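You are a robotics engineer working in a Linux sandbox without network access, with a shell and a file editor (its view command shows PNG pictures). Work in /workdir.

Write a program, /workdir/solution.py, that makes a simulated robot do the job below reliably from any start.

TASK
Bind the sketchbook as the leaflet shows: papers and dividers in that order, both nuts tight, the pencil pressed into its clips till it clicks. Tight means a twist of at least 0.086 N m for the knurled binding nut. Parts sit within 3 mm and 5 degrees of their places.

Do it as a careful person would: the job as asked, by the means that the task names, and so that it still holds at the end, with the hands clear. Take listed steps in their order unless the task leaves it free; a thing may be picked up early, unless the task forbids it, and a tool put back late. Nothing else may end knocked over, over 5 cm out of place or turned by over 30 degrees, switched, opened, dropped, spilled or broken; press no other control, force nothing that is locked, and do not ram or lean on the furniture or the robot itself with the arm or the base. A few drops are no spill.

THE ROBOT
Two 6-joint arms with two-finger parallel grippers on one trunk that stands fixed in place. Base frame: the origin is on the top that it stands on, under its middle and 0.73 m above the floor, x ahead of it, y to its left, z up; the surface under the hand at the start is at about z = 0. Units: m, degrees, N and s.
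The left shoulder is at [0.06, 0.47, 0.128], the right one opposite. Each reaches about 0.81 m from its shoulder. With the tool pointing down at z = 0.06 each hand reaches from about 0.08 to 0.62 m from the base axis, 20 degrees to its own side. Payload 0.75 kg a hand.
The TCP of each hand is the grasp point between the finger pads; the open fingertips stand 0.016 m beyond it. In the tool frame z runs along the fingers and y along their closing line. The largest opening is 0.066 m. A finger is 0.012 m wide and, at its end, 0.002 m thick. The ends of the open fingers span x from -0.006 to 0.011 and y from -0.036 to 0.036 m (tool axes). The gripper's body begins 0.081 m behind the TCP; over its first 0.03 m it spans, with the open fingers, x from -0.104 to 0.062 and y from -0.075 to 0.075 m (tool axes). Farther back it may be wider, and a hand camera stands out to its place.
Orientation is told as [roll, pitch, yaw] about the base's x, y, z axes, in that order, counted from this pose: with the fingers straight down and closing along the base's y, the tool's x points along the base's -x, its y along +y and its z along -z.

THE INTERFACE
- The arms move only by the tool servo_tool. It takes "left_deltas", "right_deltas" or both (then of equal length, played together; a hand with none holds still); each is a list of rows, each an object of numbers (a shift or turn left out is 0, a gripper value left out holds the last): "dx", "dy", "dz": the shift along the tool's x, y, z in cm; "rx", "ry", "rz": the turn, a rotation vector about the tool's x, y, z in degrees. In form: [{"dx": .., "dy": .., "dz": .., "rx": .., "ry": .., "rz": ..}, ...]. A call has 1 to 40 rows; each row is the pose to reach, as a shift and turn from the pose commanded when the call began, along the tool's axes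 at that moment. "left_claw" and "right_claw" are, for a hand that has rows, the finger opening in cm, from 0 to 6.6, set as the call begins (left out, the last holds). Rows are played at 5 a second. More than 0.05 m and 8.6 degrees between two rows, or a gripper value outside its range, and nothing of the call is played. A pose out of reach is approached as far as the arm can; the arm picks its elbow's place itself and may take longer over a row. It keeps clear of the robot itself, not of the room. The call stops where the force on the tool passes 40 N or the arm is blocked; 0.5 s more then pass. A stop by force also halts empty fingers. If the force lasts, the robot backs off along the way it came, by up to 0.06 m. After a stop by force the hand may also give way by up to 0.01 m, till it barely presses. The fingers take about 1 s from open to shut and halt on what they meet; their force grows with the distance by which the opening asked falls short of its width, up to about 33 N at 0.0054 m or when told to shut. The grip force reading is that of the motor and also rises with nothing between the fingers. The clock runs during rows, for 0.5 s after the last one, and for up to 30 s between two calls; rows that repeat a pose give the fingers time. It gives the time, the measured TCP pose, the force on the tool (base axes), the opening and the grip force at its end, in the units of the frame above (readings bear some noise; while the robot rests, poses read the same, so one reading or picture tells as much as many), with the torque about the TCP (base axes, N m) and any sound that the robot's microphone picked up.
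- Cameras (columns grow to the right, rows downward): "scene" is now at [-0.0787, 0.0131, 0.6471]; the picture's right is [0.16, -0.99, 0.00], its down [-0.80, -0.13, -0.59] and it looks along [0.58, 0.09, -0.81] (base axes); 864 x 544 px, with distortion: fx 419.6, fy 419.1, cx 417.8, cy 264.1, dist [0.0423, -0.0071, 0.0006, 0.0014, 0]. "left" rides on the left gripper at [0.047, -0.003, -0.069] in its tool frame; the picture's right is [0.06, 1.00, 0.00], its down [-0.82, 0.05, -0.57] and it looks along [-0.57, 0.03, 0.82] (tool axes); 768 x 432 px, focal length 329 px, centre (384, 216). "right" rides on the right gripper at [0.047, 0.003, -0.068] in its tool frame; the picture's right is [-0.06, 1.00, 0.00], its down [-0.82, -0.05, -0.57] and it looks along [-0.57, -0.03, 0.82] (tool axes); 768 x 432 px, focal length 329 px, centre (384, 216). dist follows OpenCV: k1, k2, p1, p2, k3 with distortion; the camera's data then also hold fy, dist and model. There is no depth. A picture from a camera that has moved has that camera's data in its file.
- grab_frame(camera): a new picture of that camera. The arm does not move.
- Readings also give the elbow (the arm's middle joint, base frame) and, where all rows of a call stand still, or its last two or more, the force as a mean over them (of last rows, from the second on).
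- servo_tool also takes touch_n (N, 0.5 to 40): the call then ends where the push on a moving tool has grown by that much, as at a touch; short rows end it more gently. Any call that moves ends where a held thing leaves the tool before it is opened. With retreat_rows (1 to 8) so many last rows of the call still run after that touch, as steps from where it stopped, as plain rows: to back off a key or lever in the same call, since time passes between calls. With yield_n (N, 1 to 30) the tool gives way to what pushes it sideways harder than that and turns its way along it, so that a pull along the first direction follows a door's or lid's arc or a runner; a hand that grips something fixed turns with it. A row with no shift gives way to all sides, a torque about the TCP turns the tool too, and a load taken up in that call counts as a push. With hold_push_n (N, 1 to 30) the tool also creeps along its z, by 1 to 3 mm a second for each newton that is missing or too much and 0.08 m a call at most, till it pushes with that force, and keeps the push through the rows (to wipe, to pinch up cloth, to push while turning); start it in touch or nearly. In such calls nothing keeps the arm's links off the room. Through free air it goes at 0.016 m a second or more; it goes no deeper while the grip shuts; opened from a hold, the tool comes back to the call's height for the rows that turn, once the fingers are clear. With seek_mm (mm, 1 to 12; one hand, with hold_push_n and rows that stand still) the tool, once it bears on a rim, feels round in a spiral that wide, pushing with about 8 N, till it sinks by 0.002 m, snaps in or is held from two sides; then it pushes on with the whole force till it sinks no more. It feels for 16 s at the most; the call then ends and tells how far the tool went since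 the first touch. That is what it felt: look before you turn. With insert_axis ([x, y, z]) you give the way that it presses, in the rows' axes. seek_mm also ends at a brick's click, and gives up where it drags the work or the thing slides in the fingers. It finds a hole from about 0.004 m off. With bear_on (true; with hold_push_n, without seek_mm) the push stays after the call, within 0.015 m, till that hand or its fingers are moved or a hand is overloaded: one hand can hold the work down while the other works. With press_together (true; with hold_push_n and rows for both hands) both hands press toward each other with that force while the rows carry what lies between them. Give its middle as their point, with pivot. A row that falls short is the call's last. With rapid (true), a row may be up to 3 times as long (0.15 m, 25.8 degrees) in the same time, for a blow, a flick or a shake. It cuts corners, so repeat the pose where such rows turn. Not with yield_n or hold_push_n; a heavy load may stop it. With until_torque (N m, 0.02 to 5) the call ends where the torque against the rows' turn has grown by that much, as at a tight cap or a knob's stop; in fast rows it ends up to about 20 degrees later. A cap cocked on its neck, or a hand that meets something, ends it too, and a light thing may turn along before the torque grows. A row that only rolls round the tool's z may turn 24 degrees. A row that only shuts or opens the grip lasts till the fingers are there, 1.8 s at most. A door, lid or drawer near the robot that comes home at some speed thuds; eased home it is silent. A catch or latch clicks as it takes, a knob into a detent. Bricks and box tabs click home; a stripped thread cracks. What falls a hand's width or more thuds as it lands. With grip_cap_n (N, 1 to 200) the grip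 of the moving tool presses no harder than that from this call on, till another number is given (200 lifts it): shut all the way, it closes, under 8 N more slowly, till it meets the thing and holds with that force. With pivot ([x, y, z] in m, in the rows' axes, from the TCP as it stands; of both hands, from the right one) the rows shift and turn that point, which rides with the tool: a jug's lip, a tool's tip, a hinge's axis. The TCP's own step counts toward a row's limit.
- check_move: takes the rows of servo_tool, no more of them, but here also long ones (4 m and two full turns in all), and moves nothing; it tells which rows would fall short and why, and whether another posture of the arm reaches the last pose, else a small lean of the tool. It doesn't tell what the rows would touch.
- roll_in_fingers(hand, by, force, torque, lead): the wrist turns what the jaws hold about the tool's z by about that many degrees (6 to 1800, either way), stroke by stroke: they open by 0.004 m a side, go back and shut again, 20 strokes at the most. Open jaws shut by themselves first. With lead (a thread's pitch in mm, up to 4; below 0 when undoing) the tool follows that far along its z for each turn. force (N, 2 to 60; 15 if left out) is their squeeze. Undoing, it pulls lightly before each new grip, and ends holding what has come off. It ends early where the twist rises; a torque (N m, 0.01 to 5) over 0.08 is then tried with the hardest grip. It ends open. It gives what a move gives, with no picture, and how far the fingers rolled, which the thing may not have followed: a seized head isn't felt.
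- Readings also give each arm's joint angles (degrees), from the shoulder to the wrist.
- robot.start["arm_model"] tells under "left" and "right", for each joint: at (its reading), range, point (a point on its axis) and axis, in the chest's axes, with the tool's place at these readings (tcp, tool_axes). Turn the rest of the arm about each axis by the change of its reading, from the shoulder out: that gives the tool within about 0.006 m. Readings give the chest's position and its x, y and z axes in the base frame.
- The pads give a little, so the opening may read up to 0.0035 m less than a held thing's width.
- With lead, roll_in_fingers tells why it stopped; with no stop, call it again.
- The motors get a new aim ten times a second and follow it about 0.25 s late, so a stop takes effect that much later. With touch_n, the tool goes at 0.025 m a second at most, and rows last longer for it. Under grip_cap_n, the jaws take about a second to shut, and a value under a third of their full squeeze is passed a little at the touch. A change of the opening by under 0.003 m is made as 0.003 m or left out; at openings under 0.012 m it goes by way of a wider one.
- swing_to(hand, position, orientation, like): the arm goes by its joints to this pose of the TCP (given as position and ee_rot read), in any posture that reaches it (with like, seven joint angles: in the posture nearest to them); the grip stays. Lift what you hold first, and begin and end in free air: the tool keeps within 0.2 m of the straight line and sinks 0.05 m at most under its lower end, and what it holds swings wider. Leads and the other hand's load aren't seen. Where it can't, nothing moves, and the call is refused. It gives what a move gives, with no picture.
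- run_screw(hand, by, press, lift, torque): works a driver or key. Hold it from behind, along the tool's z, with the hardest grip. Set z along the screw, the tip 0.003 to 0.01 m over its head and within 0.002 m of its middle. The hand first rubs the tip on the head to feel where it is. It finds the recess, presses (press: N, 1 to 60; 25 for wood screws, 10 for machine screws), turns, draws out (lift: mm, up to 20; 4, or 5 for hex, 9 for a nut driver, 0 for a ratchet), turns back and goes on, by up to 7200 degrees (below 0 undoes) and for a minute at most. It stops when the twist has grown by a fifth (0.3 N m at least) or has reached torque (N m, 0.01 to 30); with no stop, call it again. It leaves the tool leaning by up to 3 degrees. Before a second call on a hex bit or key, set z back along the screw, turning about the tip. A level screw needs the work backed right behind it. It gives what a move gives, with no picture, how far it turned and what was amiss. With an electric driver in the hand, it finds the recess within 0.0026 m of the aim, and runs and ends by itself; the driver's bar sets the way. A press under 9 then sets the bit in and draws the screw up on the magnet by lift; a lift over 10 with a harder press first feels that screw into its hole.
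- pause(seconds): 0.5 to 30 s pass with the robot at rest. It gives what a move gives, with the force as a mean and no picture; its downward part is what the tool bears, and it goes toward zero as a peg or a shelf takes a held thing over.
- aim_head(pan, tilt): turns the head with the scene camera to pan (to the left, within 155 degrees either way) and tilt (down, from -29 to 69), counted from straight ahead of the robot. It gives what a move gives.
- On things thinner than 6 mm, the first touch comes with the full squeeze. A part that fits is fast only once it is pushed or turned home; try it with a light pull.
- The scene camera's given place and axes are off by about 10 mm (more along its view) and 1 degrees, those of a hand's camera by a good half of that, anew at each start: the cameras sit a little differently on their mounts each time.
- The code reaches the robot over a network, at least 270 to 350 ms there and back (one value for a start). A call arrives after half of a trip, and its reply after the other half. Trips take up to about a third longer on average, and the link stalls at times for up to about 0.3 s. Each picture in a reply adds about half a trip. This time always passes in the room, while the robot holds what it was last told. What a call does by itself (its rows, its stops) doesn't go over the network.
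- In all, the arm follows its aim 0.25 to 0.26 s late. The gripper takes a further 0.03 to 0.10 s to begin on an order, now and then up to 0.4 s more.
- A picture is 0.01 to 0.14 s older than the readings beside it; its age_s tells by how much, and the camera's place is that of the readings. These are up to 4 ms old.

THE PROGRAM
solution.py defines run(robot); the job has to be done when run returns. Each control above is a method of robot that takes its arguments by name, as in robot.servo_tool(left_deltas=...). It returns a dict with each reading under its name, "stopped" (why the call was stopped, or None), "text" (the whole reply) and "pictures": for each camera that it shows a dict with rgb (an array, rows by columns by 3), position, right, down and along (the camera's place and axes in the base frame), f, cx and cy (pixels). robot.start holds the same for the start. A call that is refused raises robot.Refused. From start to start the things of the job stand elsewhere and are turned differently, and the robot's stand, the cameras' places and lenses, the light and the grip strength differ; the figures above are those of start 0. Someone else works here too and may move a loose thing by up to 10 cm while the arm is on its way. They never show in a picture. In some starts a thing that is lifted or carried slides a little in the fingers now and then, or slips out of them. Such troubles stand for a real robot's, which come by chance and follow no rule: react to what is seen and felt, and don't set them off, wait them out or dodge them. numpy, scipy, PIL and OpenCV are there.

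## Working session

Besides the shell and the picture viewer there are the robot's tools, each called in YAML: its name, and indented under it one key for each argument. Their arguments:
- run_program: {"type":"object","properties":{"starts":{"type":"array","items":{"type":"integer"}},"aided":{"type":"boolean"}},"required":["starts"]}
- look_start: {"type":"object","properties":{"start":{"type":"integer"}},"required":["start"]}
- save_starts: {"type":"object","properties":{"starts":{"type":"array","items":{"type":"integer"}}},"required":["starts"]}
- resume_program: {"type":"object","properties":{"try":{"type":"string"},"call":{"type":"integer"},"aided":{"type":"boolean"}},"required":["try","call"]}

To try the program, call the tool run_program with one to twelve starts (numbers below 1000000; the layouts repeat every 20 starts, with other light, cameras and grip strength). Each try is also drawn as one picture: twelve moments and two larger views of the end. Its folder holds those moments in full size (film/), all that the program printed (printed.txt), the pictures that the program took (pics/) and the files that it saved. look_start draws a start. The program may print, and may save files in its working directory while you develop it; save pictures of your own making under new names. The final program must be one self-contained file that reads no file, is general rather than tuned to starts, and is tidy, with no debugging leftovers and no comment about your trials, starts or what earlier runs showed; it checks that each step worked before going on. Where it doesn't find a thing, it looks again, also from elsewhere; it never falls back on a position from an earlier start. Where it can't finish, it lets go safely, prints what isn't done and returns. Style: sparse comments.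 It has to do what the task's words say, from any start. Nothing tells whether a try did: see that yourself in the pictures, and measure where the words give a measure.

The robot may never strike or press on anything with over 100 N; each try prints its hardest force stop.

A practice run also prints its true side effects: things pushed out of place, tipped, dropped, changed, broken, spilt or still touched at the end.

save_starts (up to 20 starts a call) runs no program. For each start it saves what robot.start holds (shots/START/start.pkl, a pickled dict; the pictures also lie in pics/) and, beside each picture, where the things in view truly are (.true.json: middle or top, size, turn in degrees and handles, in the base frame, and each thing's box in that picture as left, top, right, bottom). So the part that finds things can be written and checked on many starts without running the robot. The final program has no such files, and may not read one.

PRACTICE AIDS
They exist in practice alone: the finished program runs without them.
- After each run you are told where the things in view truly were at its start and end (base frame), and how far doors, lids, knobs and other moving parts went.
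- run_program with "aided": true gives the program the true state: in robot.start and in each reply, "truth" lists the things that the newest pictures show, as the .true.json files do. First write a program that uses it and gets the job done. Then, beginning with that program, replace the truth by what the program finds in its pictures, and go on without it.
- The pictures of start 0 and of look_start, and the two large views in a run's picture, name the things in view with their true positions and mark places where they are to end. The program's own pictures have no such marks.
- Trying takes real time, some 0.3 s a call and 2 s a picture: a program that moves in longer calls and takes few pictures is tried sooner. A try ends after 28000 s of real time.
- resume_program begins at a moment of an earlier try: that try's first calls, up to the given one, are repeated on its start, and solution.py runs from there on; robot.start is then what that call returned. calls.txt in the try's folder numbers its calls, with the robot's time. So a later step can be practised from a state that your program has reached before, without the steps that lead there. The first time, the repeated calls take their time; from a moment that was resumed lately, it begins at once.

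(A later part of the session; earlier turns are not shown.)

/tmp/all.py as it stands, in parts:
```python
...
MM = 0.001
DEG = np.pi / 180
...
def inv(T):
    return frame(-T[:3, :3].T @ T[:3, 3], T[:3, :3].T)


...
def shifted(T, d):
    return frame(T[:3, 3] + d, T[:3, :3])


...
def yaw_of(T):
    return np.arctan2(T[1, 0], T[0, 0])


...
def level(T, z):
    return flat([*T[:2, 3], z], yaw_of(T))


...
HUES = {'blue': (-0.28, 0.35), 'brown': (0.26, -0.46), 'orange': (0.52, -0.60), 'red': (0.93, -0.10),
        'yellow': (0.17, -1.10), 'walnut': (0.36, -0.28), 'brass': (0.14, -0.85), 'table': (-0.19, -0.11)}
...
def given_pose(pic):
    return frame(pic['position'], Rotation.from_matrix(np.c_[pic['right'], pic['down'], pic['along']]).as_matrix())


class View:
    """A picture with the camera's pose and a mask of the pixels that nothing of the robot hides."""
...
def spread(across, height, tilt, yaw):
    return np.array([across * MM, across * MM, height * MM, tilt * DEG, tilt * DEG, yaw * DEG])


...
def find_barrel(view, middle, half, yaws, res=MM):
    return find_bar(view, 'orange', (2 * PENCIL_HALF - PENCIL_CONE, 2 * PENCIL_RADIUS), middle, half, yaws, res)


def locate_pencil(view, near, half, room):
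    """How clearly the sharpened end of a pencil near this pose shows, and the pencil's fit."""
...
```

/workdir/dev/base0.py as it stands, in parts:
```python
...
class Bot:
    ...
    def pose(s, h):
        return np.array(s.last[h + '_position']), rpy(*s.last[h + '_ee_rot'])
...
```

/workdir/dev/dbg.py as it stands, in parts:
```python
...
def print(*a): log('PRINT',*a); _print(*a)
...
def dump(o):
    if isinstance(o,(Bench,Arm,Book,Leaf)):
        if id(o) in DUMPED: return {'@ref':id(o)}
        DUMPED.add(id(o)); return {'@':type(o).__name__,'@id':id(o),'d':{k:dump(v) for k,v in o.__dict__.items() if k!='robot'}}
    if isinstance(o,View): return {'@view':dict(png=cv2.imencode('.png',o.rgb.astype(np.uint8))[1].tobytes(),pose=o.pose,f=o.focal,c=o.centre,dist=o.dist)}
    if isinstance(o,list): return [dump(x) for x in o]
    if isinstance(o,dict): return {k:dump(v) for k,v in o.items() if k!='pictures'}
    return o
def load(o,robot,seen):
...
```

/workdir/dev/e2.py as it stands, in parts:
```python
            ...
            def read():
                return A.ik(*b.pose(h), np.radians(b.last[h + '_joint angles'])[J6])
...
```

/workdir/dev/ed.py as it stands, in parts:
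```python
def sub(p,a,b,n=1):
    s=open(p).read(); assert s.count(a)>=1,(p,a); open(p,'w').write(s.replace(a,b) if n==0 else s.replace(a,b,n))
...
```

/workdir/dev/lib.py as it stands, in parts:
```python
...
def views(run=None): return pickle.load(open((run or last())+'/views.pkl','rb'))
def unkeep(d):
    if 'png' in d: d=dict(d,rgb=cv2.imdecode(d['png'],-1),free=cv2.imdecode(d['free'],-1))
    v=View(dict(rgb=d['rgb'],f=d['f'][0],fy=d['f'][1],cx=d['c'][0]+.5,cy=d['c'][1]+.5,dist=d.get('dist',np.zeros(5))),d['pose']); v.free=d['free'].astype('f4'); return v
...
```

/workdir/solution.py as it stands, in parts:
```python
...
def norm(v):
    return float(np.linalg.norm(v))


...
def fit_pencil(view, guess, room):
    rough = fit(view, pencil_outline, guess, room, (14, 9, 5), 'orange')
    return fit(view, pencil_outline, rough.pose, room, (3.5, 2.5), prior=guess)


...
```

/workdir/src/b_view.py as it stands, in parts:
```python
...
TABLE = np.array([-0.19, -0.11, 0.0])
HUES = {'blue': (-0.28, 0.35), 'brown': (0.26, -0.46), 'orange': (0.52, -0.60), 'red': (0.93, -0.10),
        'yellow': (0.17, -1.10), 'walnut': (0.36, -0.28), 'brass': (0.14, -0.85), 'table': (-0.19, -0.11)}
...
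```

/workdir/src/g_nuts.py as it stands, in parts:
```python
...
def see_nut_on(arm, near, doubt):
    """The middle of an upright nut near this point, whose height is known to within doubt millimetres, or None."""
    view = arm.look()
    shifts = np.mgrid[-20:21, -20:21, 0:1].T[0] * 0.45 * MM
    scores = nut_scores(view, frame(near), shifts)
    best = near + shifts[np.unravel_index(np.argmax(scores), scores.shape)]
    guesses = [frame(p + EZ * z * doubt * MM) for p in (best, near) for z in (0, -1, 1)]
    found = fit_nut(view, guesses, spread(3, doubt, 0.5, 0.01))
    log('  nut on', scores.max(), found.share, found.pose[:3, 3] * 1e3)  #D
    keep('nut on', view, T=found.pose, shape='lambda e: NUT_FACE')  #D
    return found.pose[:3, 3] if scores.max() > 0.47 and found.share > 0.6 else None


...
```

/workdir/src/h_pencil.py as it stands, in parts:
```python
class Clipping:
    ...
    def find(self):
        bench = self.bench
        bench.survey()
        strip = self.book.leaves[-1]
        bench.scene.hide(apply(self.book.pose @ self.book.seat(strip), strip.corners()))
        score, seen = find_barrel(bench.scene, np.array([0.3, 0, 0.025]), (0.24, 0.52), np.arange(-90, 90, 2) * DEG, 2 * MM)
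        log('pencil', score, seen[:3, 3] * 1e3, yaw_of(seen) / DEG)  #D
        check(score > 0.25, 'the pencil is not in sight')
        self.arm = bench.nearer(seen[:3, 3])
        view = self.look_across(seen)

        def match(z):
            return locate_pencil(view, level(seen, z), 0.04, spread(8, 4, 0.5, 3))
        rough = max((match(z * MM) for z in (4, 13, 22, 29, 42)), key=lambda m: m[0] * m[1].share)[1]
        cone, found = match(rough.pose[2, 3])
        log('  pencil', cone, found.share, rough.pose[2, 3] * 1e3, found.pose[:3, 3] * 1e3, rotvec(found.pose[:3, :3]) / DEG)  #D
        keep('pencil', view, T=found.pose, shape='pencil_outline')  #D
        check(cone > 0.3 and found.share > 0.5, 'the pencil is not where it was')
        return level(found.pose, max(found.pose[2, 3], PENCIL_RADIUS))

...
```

View /workdir/v/a.png

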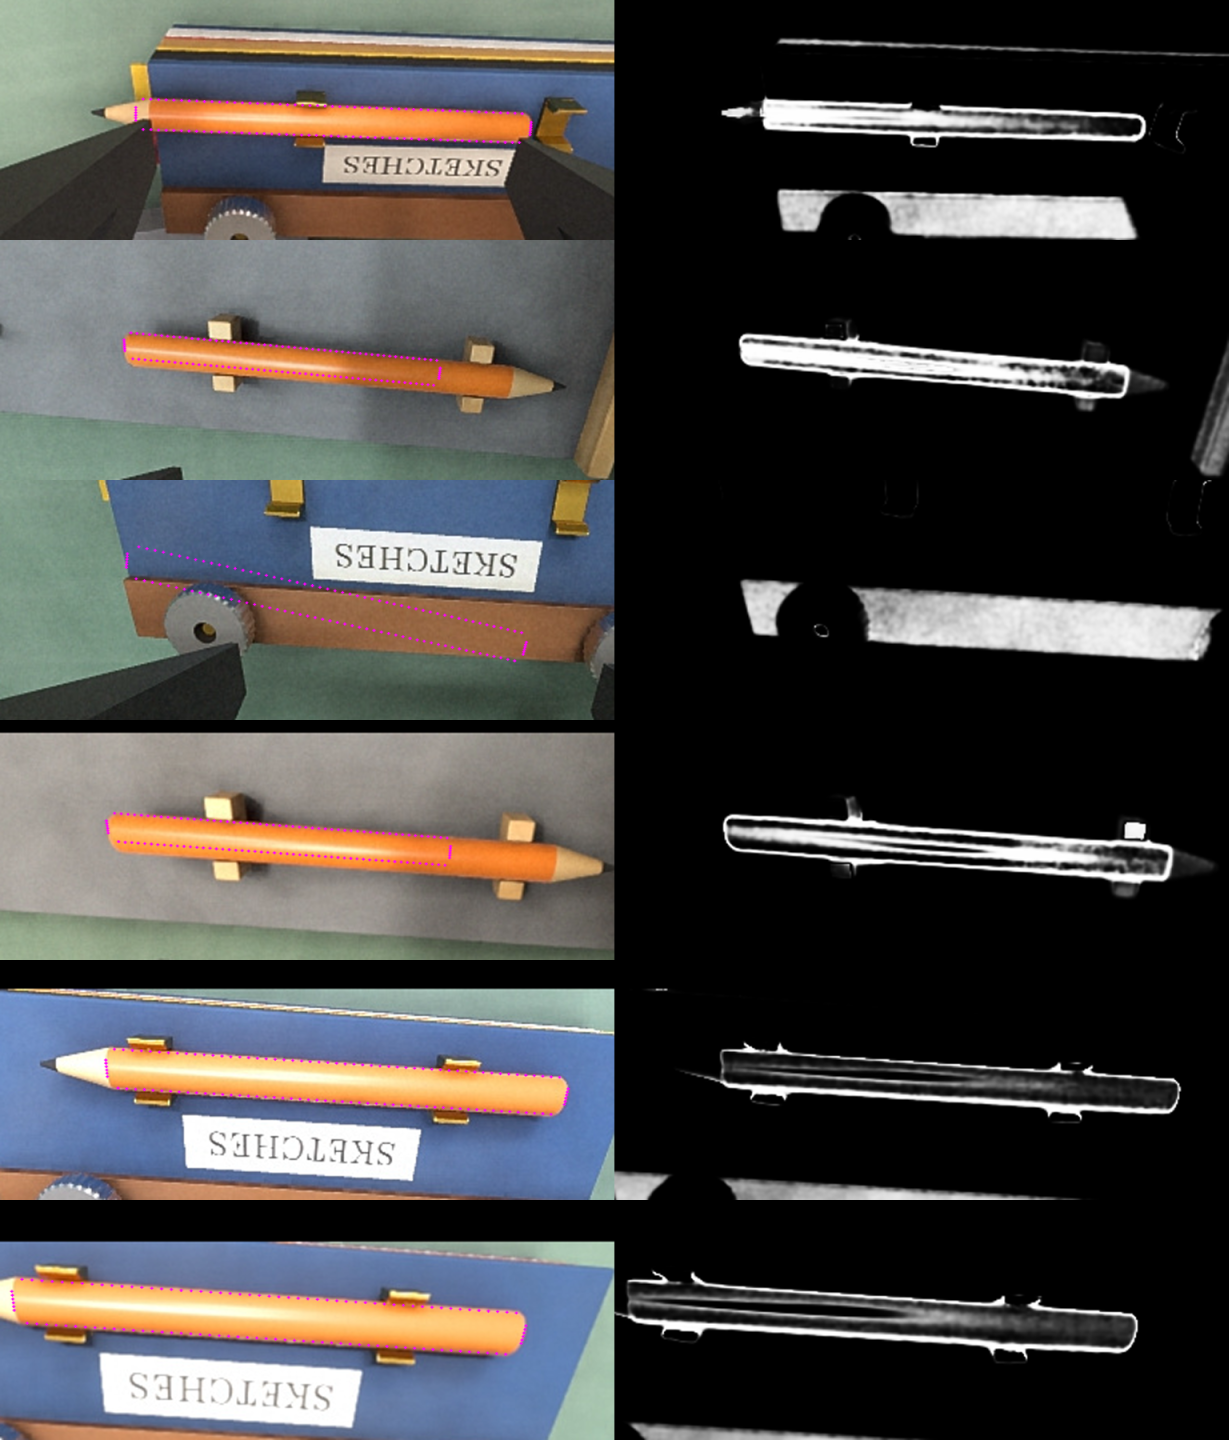

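```bash
cd /workdir && cat > dev/tp2.py <<'EOF'
exec(open('/workdir/dev/lib.py').read())
import json
hue=eval(sys.argv[1]); HUES['orange']=hue
sc=[];bad=[];sh=[]
for r,i,d in pickle.load(open('/tmp/pv.pkl','rb')):
    if r[:3]<'040' or (r,i) in [('042_start23',145),('042_start23',164)] or (r=='040_start12' and d['tag']=='on book'): continue
    v=unkeep(d); T=d['T']; near=level(shifted(T,[0.004,0.006,0]),T[2,3])
    if d['tag']=='on book':
        sc.append(find_barrel(v,near[:3,3],(.025,.025),yaw_of(near)+np.arange(-3,4)*DEG)[0])
        c,f=locate_pencil(v,near,0.025,spread(3,0.5,0.3,2))
    else:
        def match(z): return locate_pencil(v, level(near, z), 0.04, spread(8, 4, 0.5, 3))
        rough = max((match(z * MM) for z in (4, 13, 22, 29, 42)), key=lambda m: m[0] * m[1].share)[1]
        c,f = match(rough.pose[2, 3]); sh.append('%.0f'%(f.pose[2,3]*1e3))
    g=inv(T)@f.pose
    if c<0.75 or f.share<0.6: bad.append((r,i,d['tag'],'%.2f %.2f'%(c,f.share),(g[:3,3]*1e3).round(1),round(yaw_of(g)/DEG)))
S=[]
for s in range(20):
    st=pickle.load(open(f'/workdir/shots/{s}/start.pkl','rb')); pic=st['pictures']['scene']; v=View(pic,given_pose(pic))
    tr=[t for t in json.load(open(glob.glob(f'/workdir/shots/{s}/pics/*scene.true.json')[0])) if isinstance(t,dict) and 'pencil' in t['name'] and 'rest' not in t['name']] if 0 else None
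print(hue,'on book',np.percentile(sc,[0,10,50]).round(2),'z',' '.join(sh)); [print('  ',b) for b in bad]
EOF
cat > dev/tp3.py <<'EOF'
exec(open('/workdir/dev/lib.py').read())
import os
P='/tmp/sv.pkl'
if not os.path.exists(P):
    out=[]
    for f in sorted(glob.glob('/workdir/runs/04[02]*/views.pkl')):
        V=[d for d in pickle.load(open(f,'rb')) if d['tag']=='scene']
        out+=[(f.split('/')[-2],V[1 if len(V)>1 else 0]),(f.split('/')[-2]+'e',V[-1])]
    pickle.dump(out,open(P,'wb'))
for r,d in pickle.load(open(P,'rb')):
    o=[]
    for hue in ((0.52,-0.6),(0.46,-0.7)):
        HUES['orange']=hue; v=unkeep(d)
        s,T=find_barrel(v,np.array([0.3, 0, 0.025]), (0.24, 0.52), np.arange(-90, 90, 4) * DEG, 2 * MM); o.append('%.2f %s'%(s,(T[:2,3]*1e3).round()))
    print(r,*o)
EOF
nproc; (python dev/tp2.py "(0.46,-0.70)" & python dev/tp2.py "(0.44,-0.74)" & python dev/tp3.py > /tmp/tp3.txt & wait); cat /tmp/tp3.txt | paste - -
```

```text
2
(0.46, -0.7) on book [0.73 0.8  0.87] z 29 29 30 30 28 29 29 29 29 29 29 28 29 30 29 28 30 30 28 31 29
(0.44, -0.74) on book [0.69 0.79 0.85] z 29 29 30 30 28 29 29 29 29 29 29 28 29 30 29 28 30 30 28 31 29
   ('042_start36', 132, 'on book', '0.87 0.59', array([-0. , -0.2, -0.1]), 0)
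040_start12 0.83 [416. 164.] 0.81 [418. 164.]	040_start12e 0.83 [420. 154.] 0.82 [420. 154.]
040_start13 0.82 [364. 188.] 0.82 [364. 188.]	040_start13e 0.85 [352. 186.] 0.85 [352. 186.]
040_start15 0.80 [398. 166.] 0.79 [400. 166.]	040_start15e 0.80 [398. 166.] 0.79 [400. 166.]
040_start16 0.87 [422. 216.] 0.85 [422. 216.]	040_start16e 0.87 [410. 204.] 0.85 [410. 204.]
040_start17 0.84 [422. 226.] 0.85 [424. 226.]	040_start17e 0.84 [422. 226.] 0.85 [424. 226.]
040_start27 0.87 [394.  90.] 0.82 [394.  90.]	040_start27e 0.87 [394.  90.] 0.82 [394.  90.]
040_start28 0.85 [386.  78.] 0.79 [386.  78.]	040_start28e 0.85 [386.  78.] 0.79 [386.  78.]
040_start30 0.88 [358. 224.] 0.86 [360. 224.]	040_start30e 0.85 [348. 228.] 0.82 [348. 228.]
040_start31 0.84 [382. 192.] 0.82 [382. 192.]	040_start31e 0.85 [400. 212.] 0.83 [400. 212.]
040_start34 0.81 [420. 272.] 0.82 [420. 272.]	040_start34e 0.81 [416. 270.] 0.83 [416. 270.]
040_start38 0.80 [366. 218.] 0.79 [366. 218.]	040_start38e 0.83 [360. 218.] 0.81 [360. 218.]
040_start39 0.84 [360. 158.] 0.83 [360. 158.]	040_start39e 0.84 [360. 158.] 0.83 [360. 158.]
042_start20 0.84 [434. 192.] 0.82 [434. 192.]	042_start20e 0.85 [444. 204.] 0.84 [444. 204.]
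042_start21 0.88 [364. 212.] 0.87 [364. 212.]	042_start21e 0.88 [384. 228.] 0.86 [384. 228.]
042_start22 0.85 [388. 190.] 0.79 [388. 190.]	042_start22e 0.87 [418. 190.] 0.80 [418. 190.]
042_start23 0.85 [374. 246.] 0.84 [374. 246.]	042_start23e 0.84 [194.  80.] 0.79 [194.  80.]
042_start24 0.85 [358. 180.] 0.82 [358. 180.]	042_start24e 0.88 [360. 178.] 0.85 [360. 178.]
042_start25 0.86 [432. 228.] 0.85 [432. 228.]	042_start25e 0.86 [420. 250.] 0.86 [422. 250.]
042_start26 0.81 [406. 224.] 0.81 [406. 224.]	042_start26e 0.83 [408. 218.] 0.84 [408. 218.]
042_start29 0.82 [412. 200.] 0.80 [412. 200.]	042_start29e 0.84 [396. 220.] 0.83 [396. 220.]
042_start32 0.82 [412. 162.] 0.79 [414. 162.]	042_start32e 0.84 [424. 154.] 0.81 [424. 154.]
042_start35 0.85 [378. 182.] 0.85 [378. 182.]	042_start35e 0.85 [356. 156.] 0.85 [356. 156.]
042_start36 0.88 [404. 200.] 0.84 [404. 200.]	042_start36e 0.87 [412. 204.] 0.83 [414. 204.]
042_start37 0.87 [388. 222.] 0.85 [390. 222.]	042_start37e 0.87 [388. 222.] 0.85 [390. 222.]
```

```bash
cd /workdir && cat > /tmp/e3.py <<'EOF'
exec(open('dev/ed.py').read())
sub('src/b_view.py',"'orange': (0.52, -0.60)","'orange': (0.46, -0.70)")
sub('src/h_pencil.py','cone > 0.3','cone > 0.5',0)
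sub('src/g_nuts.py','scores.max() > 0.47 and found.share > 0.6','scores.max() > 0.5 and found.share > 0.62')
EOF
python /tmp/e3.py && sh dev/build.sh && python -m pyflakes solution.py 2>/dev/null | head; python -c "
import ast;ast.parse(open('/workdir/solution.py').read())"; cat > /tmp/t.py <<'EOF'
exec(open('/workdir/dev/lib.py').read())
# the held and along pencil views with the new hue
for s in (20,21,23,26,35,36):
    o=[]
    for d in views('/workdir/runs/042_start%d'%s):
        if d['tag']=='pencil held' or (d['tag']=='pencil' and abs(d['pose'][:3,0]@d['T'][:3,0])<0.5):
            f=fit_pencil(unkeep(d),shifted(d['T'],[0.001,0.001,0]),spread(3,0.5,0.5,3) if d['tag']=='pencil' else spread(1,1.5,2,2)); o.append('%.2f/%.1f'%(f.share,norm((inv(d['T'])@f.pose)[1:3,3])*1e3))
    print(s,*o)
EOF
python /tmp/t.py; rm -rf dev/src_043; cp -r src dev/src_043
```

```text
20 1.00/0.6 1.00/0.7 0.98/0.7
21 1.00/0.4 0.96/1.1 0.76/1.2 0.79/0.4 1.00/0.9 0.98/1.0
23 0.97/0.6 0.92/0.7 0.95/0.8 0.60/0.1 0.80/1.2 0.78/0.8 0.61/0.1 0.98/0.7 0.98/0.8 0.68/0.2 0.92/1.1 0.98/0.9 0.63/1.1 0.64/0.3 0.96/0.8 0.58/0.2 0.94/0.9 0.98/1.0 0.61/0.8
26 0.98/0.6 0.94/0.6 0.94/0.7
35 1.00/0.5 0.96/0.9 0.91/1.2 0.66/0.1 0.99/0.9 0.76/1.6 0.65/0.1 0.96/1.2 0.97/1.4
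36 0.99/0.5 0.97/0.8 0.53/0.6
```

run_program:
  starts: [40,41,42,43,44,45,46,47,48,49,50,51]

```text
start 40: the program ran to its end; ended at 1235 s after 580 calls; force stops 0; side effects: none; picture: runs/043_start40/film.png
truly, at the start (base frame, m): back cover middle [0.323, -0.001, 0.025], turned -157.0 degrees; white paper block middle [0.346, 0.312, 0.03], turned -82.0 degrees; red divider card middle [0.358, -0.272, 0.027], turned -89.0 degrees; brown paper block middle [0.433, 0.324, 0.03], turned -82.0 degrees; yellow divider card middle [0.271, -0.273, 0.027], turned -89.0 degrees; black paper block middle [0.26, 0.301, 0.03], turned -82.0 degrees; front cover middle [0.445, -0.273, 0.033], turned -89.0 degrees; walnut spine strip middle [0.358, -0.148, 0.028], turned 1.0 degrees; knurled binding nut middle [0.154, 0.178, 0.007], turned -162.0 degrees; knurled binding nut middle [0.319, 0.183, 0.025], turned -82.0 degrees; orange pocket pencil middle [0.423, 0.196, 0.029], turned 8.0 degrees; cover parts board middle [0.364, -0.243, 0.016], turned -89.0 degrees; paper parts board middle [0.356, 0.283, 0.016], turned -82.0 degrees; leaflet middle [0.619, 0.04, 0.133], turned -90.0 degrees
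truly, at the end (base frame, m): back cover middle [0.228, 0.018, 0.025], turned -90.0 degrees; white paper block middle [0.228, 0.017, 0.008], turned -90.0 degrees; red divider card middle [0.229, 0.013, 0.013], turned -89.0 degrees; brown paper block middle [0.228, 0.018, 0.018], turned -90.0 degrees; yellow divider card middle [0.229, 0.014, 0.023], turned -90.0 degrees; black paper block middle [0.228, 0.018, 0.028], turned -90.0 degrees; front cover middle [0.229, 0.018, 0.038], turned -90.0 degrees; walnut spine strip middle [0.248, 0.018, 0.038], turned 90.0 degrees; knurled binding nut middle [0.248, -0.037, 0.046], turned 36.0 degrees; knurled binding nut middle [0.248, 0.073, 0.046], turned 178.0 degrees; orange pocket pencil middle [0.214, 0.018, 0.042], turned -89.0 degrees; paper parts board middle [0.356, 0.283, 0.016], turned -82.0 degrees; cover parts board middle [0.364, -0.243, 0.016], turned -89.0 degrees
the left nut took a twist of 0.19 N m
the right nut took a twist of 0.14 N m
the sketchbook is bound

start 41: the program ran to its end; ended at 1384 s after 672 calls; force stops 0; side effects: none; picture: runs/043_start41/film.png
truly, at the start (base frame, m): back cover middle [0.324, 0.071, 0.025], turned -86.0 degrees; white paper block middle [0.342, 0.359, 0.03], turned -92.0 degrees; red divider card middle [0.361, -0.192, 0.027], turned -87.0 degrees; brown paper block middle [0.429, 0.355, 0.03], turned -92.0 degrees; yellow divider card middle [0.274, -0.197, 0.027], turned -87.0 degrees; black paper block middle [0.255, 0.362, 0.03], turned -92.0 degrees; front cover middle [0.448, -0.189, 0.033], turned -87.0 degrees; walnut spine strip middle [0.356, -0.069, 0.028], turned 3.0 degrees; knurled binding nut middle [0.238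, 0.238, 0.025], turned -92.0 degrees; knurled binding nut middle [0.426, 0.195, 0.009], turned 52.0 degrees; orange pocket pencil middle [0.398, 0.231, 0.029], turned -2.0 degrees; cover parts board middle [0.366, -0.163, 0.016], turned -87.0 degrees; paper parts board middle [0.347, 0.329, 0.016], turned -92.0 degrees; leaflet middle [0.619, 0.09, 0.133], turned -90.0 degrees
truly, at the end (base frame, m): back cover middle [0.208, 0.052, 0.025], turned -90.0 degrees; white paper block middle [0.207, 0.051, 0.008], turned -90.0 degrees; red divider card middle [0.208, 0.047, 0.013], turned -90.0 degrees; brown paper block middle [0.208, 0.052, 0.018], turned -89.0 degrees; yellow divider card middle [0.208, 0.047, 0.023], turned -89.0 degrees; black paper block middle [0.208, 0.052, 0.028], turned -89.0 degrees; front cover middle [0.208, 0.051, 0.038], turned -89.0 degrees; walnut spine strip middle [0.227, 0.051, 0.038], turned 91.0 degrees; knurled binding nut middle [0.227, 0.107, 0.046], turned 176.0 degrees; knurled binding nut middle [0.228, -0.003, 0.046], turned 36.0 degrees; orange pocket pencil middle [0.193, 0.051, 0.042], turned -89.0 degrees; paper parts board middle [0.347, 0.329, 0.016], turned -92.0 degrees; cover parts board middle [0.366, -0.163, 0.016], turned -87.0 degrees
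the left nut took a twist of 0.17 N m
the right nut took a twist of 0.16 N m
the sketchbook is bound

start 42: the program ran to its end; ended at 1154 s after 534 calls; force stops 0; side effects: none; picture: runs/043_start42/film.png
truly, at the start (base frame, m): back cover middle [0.319, -0.018, 0.025], turned -166.0 degrees; white paper block middle [0.344, 0.305, 0.03], turned -90.0 degrees; red divider card middle [0.32, -0.248, 0.027], turned -95.0 degrees; brown paper block middle [0.431, 0.305, 0.03], turned -90.0 degrees; yellow divider card middle [0.233, -0.241, 0.027], turned -95.0 degrees; black paper block middle [0.257, 0.305, 0.03], turned -90.0 degrees; front cover middle [0.406, -0.257, 0.033], turned -95.0 degrees; walnut spine strip middle [0.332, -0.125, 0.028], turned -5.0 degrees; knurled binding nut middle [0.245, 0.18, 0.025], turned -90.0 degrees; knurled binding nut middle [0.3, 0.18, 0.025], turned -90.0 degrees; orange pocket pencil middle [0.405, 0.18, 0.029], turned 0.0 degrees; cover parts board middle [0.328, -0.22, 0.016], turned -95.0 degrees; paper parts board middle [0.35, 0.275, 0.016], turned -90.0 degrees; leaflet middle [0.618, -0.012, 0.133], turned -90.0 degrees
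truly, at the end (base frame, m): back cover middle [0.221, 0.032, 0.025], turned -90.0 degrees; white paper block middle [0.22, 0.032, 0.008], turned -90.0 degrees; red divider card middle [0.221, 0.028, 0.013], turned -90.0 degrees; brown paper block middle [0.221, 0.032, 0.018], turned -90.0 degrees; yellow divider card middle [0.221, 0.027, 0.023], turned -90.0 degrees; black paper block middle [0.221, 0.031, 0.028], turned -90.0 degrees; front cover middle [0.221, 0.031, 0.038], turned -90.0 degrees; walnut spine strip middle [0.24, 0.032, 0.038], turned 90.0 degrees; knurled binding nut middle [0.24, 0.087, 0.046], turned 165.0 degrees; knurled binding nut middle [0.24, -0.023, 0.046], turned 23.0 degrees; orange pocket pencil middle [0.206, 0.031, 0.042], turned -90.0 degrees; paper parts board middle [0.35, 0.275, 0.016], turned -90.0 degrees; cover parts board middle [0.328, -0.22, 0.016], turned -95.0 degrees
the left nut took a twist of 0.18 N m
the right nut took a twist of 0.20 N m
the sketchbook is bound

start 43: the program ran to its end; ended at 1261 s after 582 calls; force stops 0; side effects: none; picture: runs/043_start43/film.png
truly, at the start (base frame, m): back cover middle [0.312, 0.102, 0.025], turned 101.0 degrees; white paper block middle [0.339, 0.365, 0.03], turned -89.0 degrees; red divider card middle [0.346, -0.19, 0.027], turned -74.0 degrees; brown paper block middle [0.426, 0.367, 0.03], turned -89.0 degrees; yellow divider card middle [0.263, -0.213, 0.027], turned -74.0 degrees; black paper block middle [0.252, 0.363, 0.03], turned -89.0 degrees; front cover middle [0.43, -0.167, 0.033], turned -74.0 degrees; walnut spine strip middle [0.314, -0.07, 0.028], turned 16.0 degrees; knurled binding nut middle [0.243, 0.238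, 0.025], turned -89.0 degrees; knurled binding nut middle [0.312, 0.259, 0.025], turned 79.0 degrees; orange pocket pencil middle [0.403, 0.242, 0.029], turned 1.0 degrees; cover parts board middle [0.344, -0.16, 0.016], turned -74.0 degrees; paper parts board middle [0.346, 0.335, 0.016], turned -89.0 degrees; leaflet middle [0.619, 0.09, 0.133], turned -90.0 degrees
truly, at the end (base frame, m): back cover middle [0.221, 0.06, 0.025], turned -93.0 degrees; white paper block middle [0.221, 0.06, 0.008], turned -93.0 degrees; red divider card middle [0.221, 0.056, 0.013], turned -93.0 degrees; brown paper block middle [0.221, 0.06, 0.018], turned -94.0 degrees; yellow divider card middle [0.221, 0.056, 0.023], turned -93.0 degrees; black paper block middle [0.221, 0.06, 0.028], turned -94.0 degrees; front cover middle [0.222, 0.06, 0.038], turned -93.0 degrees; walnut spine strip middle [0.241, 0.058, 0.038], turned 87.0 degrees; knurled binding nut middle [0.244, 0.114, 0.046], turned 159.0 degrees; knurled binding nut middle [0.237, 0.004, 0.046], turned -160.0 degrees; orange pocket pencil middle [0.207, 0.061, 0.042], turned -94.0 degrees; paper parts board middle [0.346, 0.335, 0.016], turned -89.0 degrees; cover parts board middle [0.344, -0.16, 0.016], turned -74.0 degrees
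the left nut took a twist of 0.22 N m
the right nut took a twist of 0.15 N m
the sketchbook is bound

start 44: the program ran to its end; ended at 1600 s after 674 calls; force stops 0; side effects: none; picture: runs/043_start44/film.png
truly, at the start (base frame, m): back cover middle [0.271, 0.051, 0.025], turned -113.0 degrees; white paper block middle [0.303, 0.309, 0.03], turned -92.0 degrees; red divider card middle [0.286, -0.238, 0.027], turned -77.0 degrees; brown paper block middle [0.39, 0.306, 0.03], turned -92.0 degrees; yellow divider card middle [0.201, -0.257, 0.027], turned -77.0 degrees; black paper block middle [0.216, 0.312, 0.03], turned -92.0 degrees; front cover middle [0.371, -0.221, 0.033], turned -77.0 degrees; walnut spine strip middle [0.26, -0.117, 0.028], turned 13.0 degrees; knurled binding nut middle [0.2, 0.188, 0.025], turned -92.0 degrees; knurled binding nut middle [0.255, 0.186, 0.025], turned -92.0 degrees; orange pocket pencil middle [0.36, 0.182, 0.029], turned -2.0 degrees; cover parts board middle [0.285, -0.209, 0.016], turned -77.0 degrees; leaflet middle [0.567, 0.05, 0.133], turned -91.0 degrees; paper parts board middle [0.308, 0.279, 0.016], turned -92.0 degrees
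truly, at the end (base frame, m): back cover middle [0.225, 0.022, 0.025], turned -92.0 degrees; white paper block middle [0.225, 0.022, 0.008], turned -92.0 degrees; red divider card middle [0.226, 0.017, 0.013], turned -92.0 degrees; brown paper block middle [0.225, 0.021, 0.018], turned -92.0 degrees; yellow divider card middle [0.225, 0.018, 0.023], turned -92.0 degrees; black paper block middle [0.225, 0.022, 0.028], turned -92.0 degrees; front cover middle [0.225, 0.022, 0.038], turned -92.0 degrees; walnut spine strip middle [0.244, 0.021, 0.038], turned 88.0 degrees; knurled binding nut middle [0.243, -0.034, 0.046], turned -2.0 degrees; knurled binding nut middle [0.247, 0.076, 0.046], turned -173.0 degrees; orange pocket pencil middle [0.21, 0.022, 0.042], turned -92.0 degrees; paper parts board middle [0.308, 0.279, 0.016], turned -92.0 degrees; cover parts board middle [0.285, -0.209, 0.016], turned -77.0 degrees
fitting the right nut: the posts are not where they were
the left nut took a twist of 0.24 N m
the right nut took a twist of 0.22 N m
the sketchbook is bound

start 45: the program ran to its end; ended at 1275 s after 586 calls; force stops 0; side effects: none; picture: runs/043_start45/film.png
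truly, at the start (base frame, m): back cover middle [0.348, 0.095, 0.025], turned -100.0 degrees; white paper block middle [0.344, 0.371, 0.03], turned -84.0 degrees; red divider card middle [0.35, -0.213, 0.027], turned -88.0 degrees; brown paper block middle [0.431, 0.38, 0.03], turned -84.0 degrees; yellow divider card middle [0.263, -0.215, 0.027], turned -88.0 degrees; black paper block middle [0.258, 0.362, 0.03], turned -84.0 degrees; front cover middle [0.437, -0.211, 0.033], turned -88.0 degrees; walnut spine strip middle [0.348, -0.089, 0.028], turned 2.0 degrees; knurled binding nut middle [0.214, 0.24, 0.007], turned -95.0 degrees; knurled binding nut middle [0.314, 0.242, 0.025], turned -84.0 degrees; orange pocket pencil middle [0.418, 0.253, 0.029], turned 6.0 degrees; cover parts board middle [0.355, -0.183, 0.016], turned -88.0 degrees; paper parts board middle [0.354, 0.342, 0.016], turned -84.0 degrees; leaflet middle [0.619, 0.09, 0.133], turned -90.0 degrees
truly, at the end (base frame, m): back cover middle [0.221, 0.07, 0.025], turned -88.0 degrees; white paper block middle [0.221, 0.071, 0.008], turned -88.0 degrees; red divider card middle [0.222, 0.066, 0.013], turned -88.0 degrees; brown paper block middle [0.221, 0.07, 0.018], turned -88.0 degrees; yellow divider card middle [0.222, 0.066, 0.023], turned -88.0 degrees; black paper block middle [0.222, 0.071, 0.028], turned -88.0 degrees; front cover middle [0.222, 0.071, 0.038], turned -88.0 degrees; walnut spine strip middle [0.241, 0.072, 0.038], turned 92.0 degrees; knurled binding nut middle [0.239, 0.126, 0.046], turned 123.0 degrees; knurled binding nut middle [0.242, 0.016, 0.046], turned 68.0 degrees; orange pocket pencil middle [0.207, 0.07, 0.042], turned -89.0 degrees; paper parts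 board middle [0.354, 0.342, 0.016], turned -84.0 degrees; cover parts board middle [0.355, -0.183, 0.016], turned -88.0 degrees
tightening the left nut: the fingers did not pass round the book
the left nut took a twist of 0.23 N m
the right nut took a twist of 0.20 N m
the sketchbook is bound

start 46: the program ran to its end; ended at 1198 s after 557 calls; force stops 0; side effects: none; picture: runs/043_start46/film.png
truly, at the start (base frame, m): back cover middle [0.322, 0.049, 0.025], turned 81.0 degrees; white paper block middle [0.348, 0.352, 0.03], turned -89.0 degrees; red divider card middle [0.336, -0.27, 0.027], turned -73.0 degrees; brown paper block middle [0.435, 0.353, 0.03], turned -89.0 degrees; yellow divider card middle [0.253, -0.295, 0.027], turned -73.0 degrees; black paper block middle [0.261, 0.351, 0.03], turned -89.0 degrees; front cover middle [0.42, -0.246, 0.033], turned -73.0 degrees; walnut spine strip middle [0.301, -0.151, 0.028], turned 17.0 degrees; knurled binding nut middle [0.224, 0.234, 0.025], turned 60.0 degrees; knurled binding nut middle [0.321, 0.245, 0.025], turned 93.0 degrees; orange pocket pencil middle [0.41, 0.227, 0.029], turned 1.0 degrees; paper parts board middle [0.354, 0.322, 0.016], turned -89.0 degrees; cover parts board middle [0.333, -0.24, 0.016], turned -73.0 degrees; leaflet middle [0.617, 0.06, 0.133], turned -91.0 degrees
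truly, at the end (base frame, m): back cover middle [0.23, 0.037, 0.025], turned -91.0 degrees; white paper block middle [0.23, 0.036, 0.008], turned -91.0 degrees; red divider card middle [0.23, 0.032, 0.013], turned -91.0 degrees; brown paper block middle [0.229, 0.036, 0.018], turned -91.0 degrees; yellow divider card middle [0.229, 0.032, 0.023], turned -91.0 degrees; black paper block middle [0.23, 0.037, 0.028], turned -91.0 degrees; front cover middle [0.23, 0.036, 0.038], turned -91.0 degrees; walnut spine strip middle [0.249, 0.036, 0.038], turned 89.0 degrees; knurled binding nut middle [0.25, 0.091, 0.046], turned -54.0 degrees; knurled binding nut middle [0.248, -0.019, 0.046], turned -96.0 degrees; orange pocket pencil middle [0.215, 0.036, 0.042], turned -91.0 degrees; paper parts board middle [0.354, 0.322, 0.016], turned -89.0 degrees; cover parts board middle [0.333, -0.24, 0.016], turned -73.0 degrees
the left nut took a twist of 0.19 N m
the right nut took a twist of 0.20 N m
the sketchbook is bound

start 47: the program ran to its end; ended at 1255 s after 568 calls; force stops 0; side effects: none; picture: runs/043_start47/film.png
truly, at the start (base frame, m): back cover middle [0.311, -0.056, 0.025], turned -109.0 degrees; white paper block middle [0.344, 0.205, 0.03], turned -90.0 degrees; red divider card middle [0.339, -0.322, 0.027], turned -90.0 degrees; brown paper block middle [0.431, 0.205, 0.03], turned -90.0 degrees; yellow divider card middle [0.252, -0.321, 0.027], turned -90.0 degrees; black paper block middle [0.257, 0.205, 0.03], turned -90.0 degrees; front cover middle [0.426, -0.324, 0.033], turned -90.0 degrees; walnut spine strip middle [0.341, -0.198, 0.028], turned 0.0 degrees; knurled binding nut middle [0.194, 0.082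, 0.007], turned -29.0 degrees; knurled binding nut middle [0.501, 0.111, 0.007], turned 154.0 degrees; orange pocket pencil middle [0.405, 0.08, 0.029], turned 0.0 degrees; paper parts board middle [0.35, 0.175, 0.016], turned -90.0 degrees; cover parts board middle [0.346, -0.293, 0.016], turned -90.0 degrees; leaflet middle [0.619, -0.06, 0.133], turned -90.0 degrees
truly, at the end (base frame, m): back cover middle [0.142, 0.024, 0.025], turned -86.0 degrees; white paper block middle [0.142, 0.024, 0.008], turned -86.0 degrees; red divider card middle [0.142, 0.02, 0.013], turned -86.0 degrees; brown paper block middle [0.142, 0.025, 0.018], turned -86.0 degrees; yellow divider card middle [0.142, 0.02, 0.023], turned -86.0 degrees; black paper block middle [0.142, 0.024, 0.028], turned -86.0 degrees; front cover middle [0.142, 0.024, 0.038], turned -85.0 degrees; walnut spine strip middle [0.161, 0.026, 0.038], turned 95.0 degrees; knurled binding nut middle [0.157, 0.081, 0.046], turned -167.0 degrees; knurled binding nut middle [0.165, -0.029, 0.046], turned 32.0 degrees; orange pocket pencil middle [0.127, 0.023, 0.042], turned -85.0 degrees; cover parts board middle [0.346, -0.293, 0.016], turned -90.0 degrees; paper parts board middle [0.35, 0.175, 0.016], turned -90.0 degrees
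the left nut took a twist of 0.19 N m
the right nut took a twist of 0.16 N m
the sketchbook is bound

start 48: the program ran to its end; ended at 1594 s after 703 calls; force stops 0; side effects: none; picture: runs/043_start48/film.png
truly, at the start (base frame, m): back cover middle [0.369, -0.055, 0.025], turned -5.0 degrees; white paper block middle [0.332, 0.205, 0.03], turned -89.0 degrees; red divider card middle [0.327, -0.335, 0.027], turned -68.0 degrees; brown paper block middle [0.419, 0.206, 0.03], turned -89.0 degrees; yellow divider card middle [0.247, -0.368, 0.027], turned -68.0 degrees; black paper block middle [0.245, 0.204, 0.03], turned -89.0 degrees; front cover middle [0.408, -0.303, 0.033], turned -68.0 degrees; walnut spine strip middle [0.282, -0.22, 0.028], turned 22.0 degrees; knurled binding nut middle [0.234, 0.079, 0.025], turned -89.0 degrees; knurled binding nut middle [0.293, 0.023, 0.007], turned -77.0 degrees; orange pocket pencil middle [0.394, 0.081, 0.029], turned 1.0 degrees; cover parts board middle [0.322, -0.306, 0.016], turned -68.0 degrees; paper parts board middle [0.338, 0.175, 0.016], turned -89.0 degrees; leaflet middle [0.617, -0.021, 0.133], turned -90.0 degrees
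truly, at the end (base frame, m): back cover middle [0.147, 0.029, 0.025], turned -87.0 degrees; white paper block middle [0.147, 0.029, 0.008], turned -87.0 degrees; red divider card middle [0.147, 0.025, 0.013], turned -87.0 degrees; brown paper block middle [0.147, 0.029, 0.018], turned -87.0 degrees; yellow divider card middle [0.147, 0.025, 0.023], turned -87.0 degrees; black paper block middle [0.147, 0.03, 0.028], turned -87.0 degrees; front cover middle [0.147, 0.029, 0.038], turned -87.0 degrees; walnut spine strip middle [0.166, 0.03, 0.038], turned 93.0 degrees; knurled binding nut middle [0.163, 0.085, 0.046], turned 120.0 degrees; knurled binding nut middle [0.169, -0.025, 0.046], turned 144.0 degrees; orange pocket pencil middle [0.132, 0.028, 0.042], turned -87.0 degrees; cover parts board middle [0.322, -0.306, 0.016], turned -68.0 degrees; paper parts board middle [0.338, 0.175, 0.016], turned -89.0 degrees
tightening the left nut: the left arm was stopped: stopped in row 9 (left hand): the held thing left the tool; the commanded pose is now the measured one
tightening the left nut: the left arm was stopped: stopped in row 9 (left hand): the held thing left the tool; the commanded pose is now the measured one
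the left nut took a twist of 0.16 N m
the right nut took a twist of 0.16 N m
the sketchbook is bound

start 49: the program ran to its end; ended at 1472 s after 680 calls; force stops 0; side effects: none; picture: runs/043_start49/film.png
truly, at the start (base frame, m): back cover middle [0.281, 0.041, 0.025], turned -79.0 degrees; white paper block middle [0.312, 0.334, 0.03], turned -89.0 degrees; red divider card middle [0.272, -0.239, 0.027], turned -84.0 degrees; brown paper block middle [0.399, 0.336, 0.03], turned -89.0 degrees; yellow divider card middle [0.186, -0.247, 0.027], turned -84.0 degrees; black paper block middle [0.225, 0.332, 0.03], turned -89.0 degrees; front cover middle [0.359, -0.231, 0.033], turned -84.0 degrees; walnut spine strip middle [0.261, -0.115, 0.028], turned 6.0 degrees; knurled binding nut middle [0.134, 0.185, 0.007], turned -110.0 degrees; knurled binding nut middle [0.257, 0.185, 0.025], turned -158.0 degrees; orange pocket pencil middle [0.376, 0.211, 0.029], turned 1.0 degrees; leaflet middle [0.569, 0.04, 0.133], turned -90.0 degrees; cover parts board middle [0.275, -0.209, 0.016], turned -84.0 degrees; paper parts board middle [0.319, 0.304, 0.016], turned -89.0 degrees
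truly, at the end (base frame, m): back cover middle [0.205, 0.031, 0.025], turned -88.0 degrees; white paper block middle [0.205, 0.031, 0.008], turned -88.0 degrees; red divider card middle [0.205, 0.026, 0.013], turned -88.0 degrees; brown paper block middle [0.205, 0.031, 0.018], turned -88.0 degrees; yellow divider card middle [0.205, 0.027, 0.023], turned -88.0 degrees; black paper block middle [0.205, 0.031, 0.028], turned -88.0 degrees; front cover middle [0.205, 0.031, 0.038], turned -88.0 degrees; walnut spine strip middle [0.225, 0.031, 0.038], turned 92.0 degrees; knurled binding nut middle [0.223, 0.086, 0.046], turned 165.0 degrees; knurled binding nut middle [0.226, -0.024, 0.046], turned -35.0 degrees; orange pocket pencil middle [0.19, 0.03, 0.042], turned -89.0 degrees; paper parts board middle [0.319, 0.304, 0.016], turned -89.0 degrees; cover parts board middle [0.275, -0.209, 0.016], turned -84.0 degrees
the left nut took a twist of 0.25 N m
the right nut took a twist of 0.16 N m
clipping the pencil in: the book is not where it was
clipping the pencil in: the book is not where it was
clipping the pencil in: the book is not where it was
clipping the pencil in: the book is not where it was
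clipping the pencil in: the book is not where it was
not done: clipping the pencil in

start 50: the program ran to its end; ended at 1374 s after 636 calls; force stops 0; side effects: none; picture: runs/043_start50/film.png
truly, at the start (base frame, m): back cover middle [0.283, 0.085, 0.025], turned -55.0 degrees; white paper block middle [0.301, 0.351, 0.03], turned -93.0 degrees; red divider card middle [0.277, -0.212, 0.027], turned -63.0 degrees; brown paper block middle [0.388, 0.346, 0.03], turned -93.0 degrees; yellow divider card middle [0.2, -0.251, 0.027], turned -63.0 degrees; black paper block middle [0.214, 0.356, 0.03], turned -93.0 degrees; front cover middle [0.355, -0.173, 0.033], turned -63.0 degrees; walnut spine strip middle [0.222, -0.101, 0.028], turned 27.0 degrees; knurled binding nut middle [0.102, 0.231, 0.007], turned -128.0 degrees; knurled binding nut middle [0.248, 0.196, 0.01], turned 87.0 degrees; orange pocket pencil middle [0.355, 0.222, 0.029], turned -3.0 degrees; leaflet middle [0.568, 0.092, 0.133], turned -90.0 degrees; paper parts board middle [0.305, 0.32, 0.016], turned -93.0 degrees; cover parts board middle [0.27, -0.183, 0.016], turned -63.0 degrees
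truly, at the end (base frame, m): back cover middle [0.207, 0.053, 0.025], turned -88.0 degrees; white paper block middle [0.207, 0.053, 0.008], turned -88.0 degrees; red divider card middle [0.207, 0.049, 0.013], turned -88.0 degrees; brown paper block middle [0.207, 0.054, 0.018], turned -88.0 degrees; yellow divider card middle [0.207, 0.05, 0.023], turned -88.0 degrees; black paper block middle [0.207, 0.054, 0.028], turned -88.0 degrees; front cover middle [0.206, 0.053, 0.038], turned -88.0 degrees; walnut spine strip middle [0.226, 0.054, 0.038], turned 92.0 degrees; knurled binding nut middle [0.224, 0.109, 0.046], turned 150.0 degrees; knurled binding nut middle [0.228, -0.001, 0.046], turned 13.0 degrees; orange pocket pencil middle [0.191, 0.053, 0.042], turned -88.0 degrees; paper parts board middle [0.305, 0.32, 0.016], turned -93.0 degrees; cover parts board middle [0.27, -0.183, 0.016], turned -63.0 degrees
the left nut took a twist of 0.15 N m
the right nut took a twist of 0.20 N m
the sketchbook is bound

start 51: the program ran to its end; ended at 1199 s after 559 calls; force stops 0; side effects: none; picture: runs/043_start51/film.png
truly, at the start (base frame, m): back cover middle [0.326, -0.009, 0.025], turned 23.0 degrees; white paper block middle [0.31, 0.322, 0.03], turned -88.0 degrees; red divider card middle [0.243, -0.262, 0.027], turned -104.0 degrees; brown paper block middle [0.397, 0.325, 0.03], turned -88.0 degrees; yellow divider card middle [0.158, -0.242, 0.027], turned -104.0 degrees; black paper block middle [0.223, 0.32, 0.03], turned -88.0 degrees; front cover middle [0.327, -0.284, 0.033], turned -104.0 degrees; walnut spine strip middle [0.273, -0.142, 0.028], turned -14.0 degrees; knurled binding nut middle [0.106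, 0.176, 0.007], turned 179.0 degrees; knurled binding nut middle [0.257, 0.182, 0.025], turned -116.0 degrees; orange pocket pencil middle [0.374, 0.199, 0.029], turned 2.0 degrees; leaflet middle [0.569, 0.04, 0.133], turned -90.0 degrees; paper parts board middle [0.317, 0.293, 0.016], turned -88.0 degrees; cover parts board middle [0.255, -0.235, 0.016], turned -104.0 degrees
truly, at the end (base frame, m): back cover middle [0.232, 0.028, 0.025], turned -96.0 degrees; white paper block middle [0.232, 0.028, 0.008], turned -96.0 degrees; red divider card middle [0.232, 0.024, 0.013], turned -96.0 degrees; brown paper block middle [0.232, 0.029, 0.018], turned -96.0 degrees; yellow divider card middle [0.232, 0.024, 0.023], turned -96.0 degrees; black paper block middle [0.232, 0.029, 0.028], turned -96.0 degrees; front cover middle [0.232, 0.028, 0.038], turned -96.0 degrees; walnut spine strip middle [0.251, 0.026, 0.038], turned 84.0 degrees; knurled binding nut middle [0.257, 0.081, 0.046], turned 99.0 degrees; knurled binding nut middle [0.246, -0.028, 0.046], turned 8.0 degrees; orange pocket pencil middle [0.217, 0.03, 0.042], turned -96.0 degrees; paper parts board middle [0.317, 0.293, 0.016], turned -88.0 degrees; cover parts board middle [0.255, -0.235, 0.016], turned -104.0 degrees
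the left nut took a twist of 0.18 N m
the right nut took a twist of 0.16 N m
the sketchbook is bound
```

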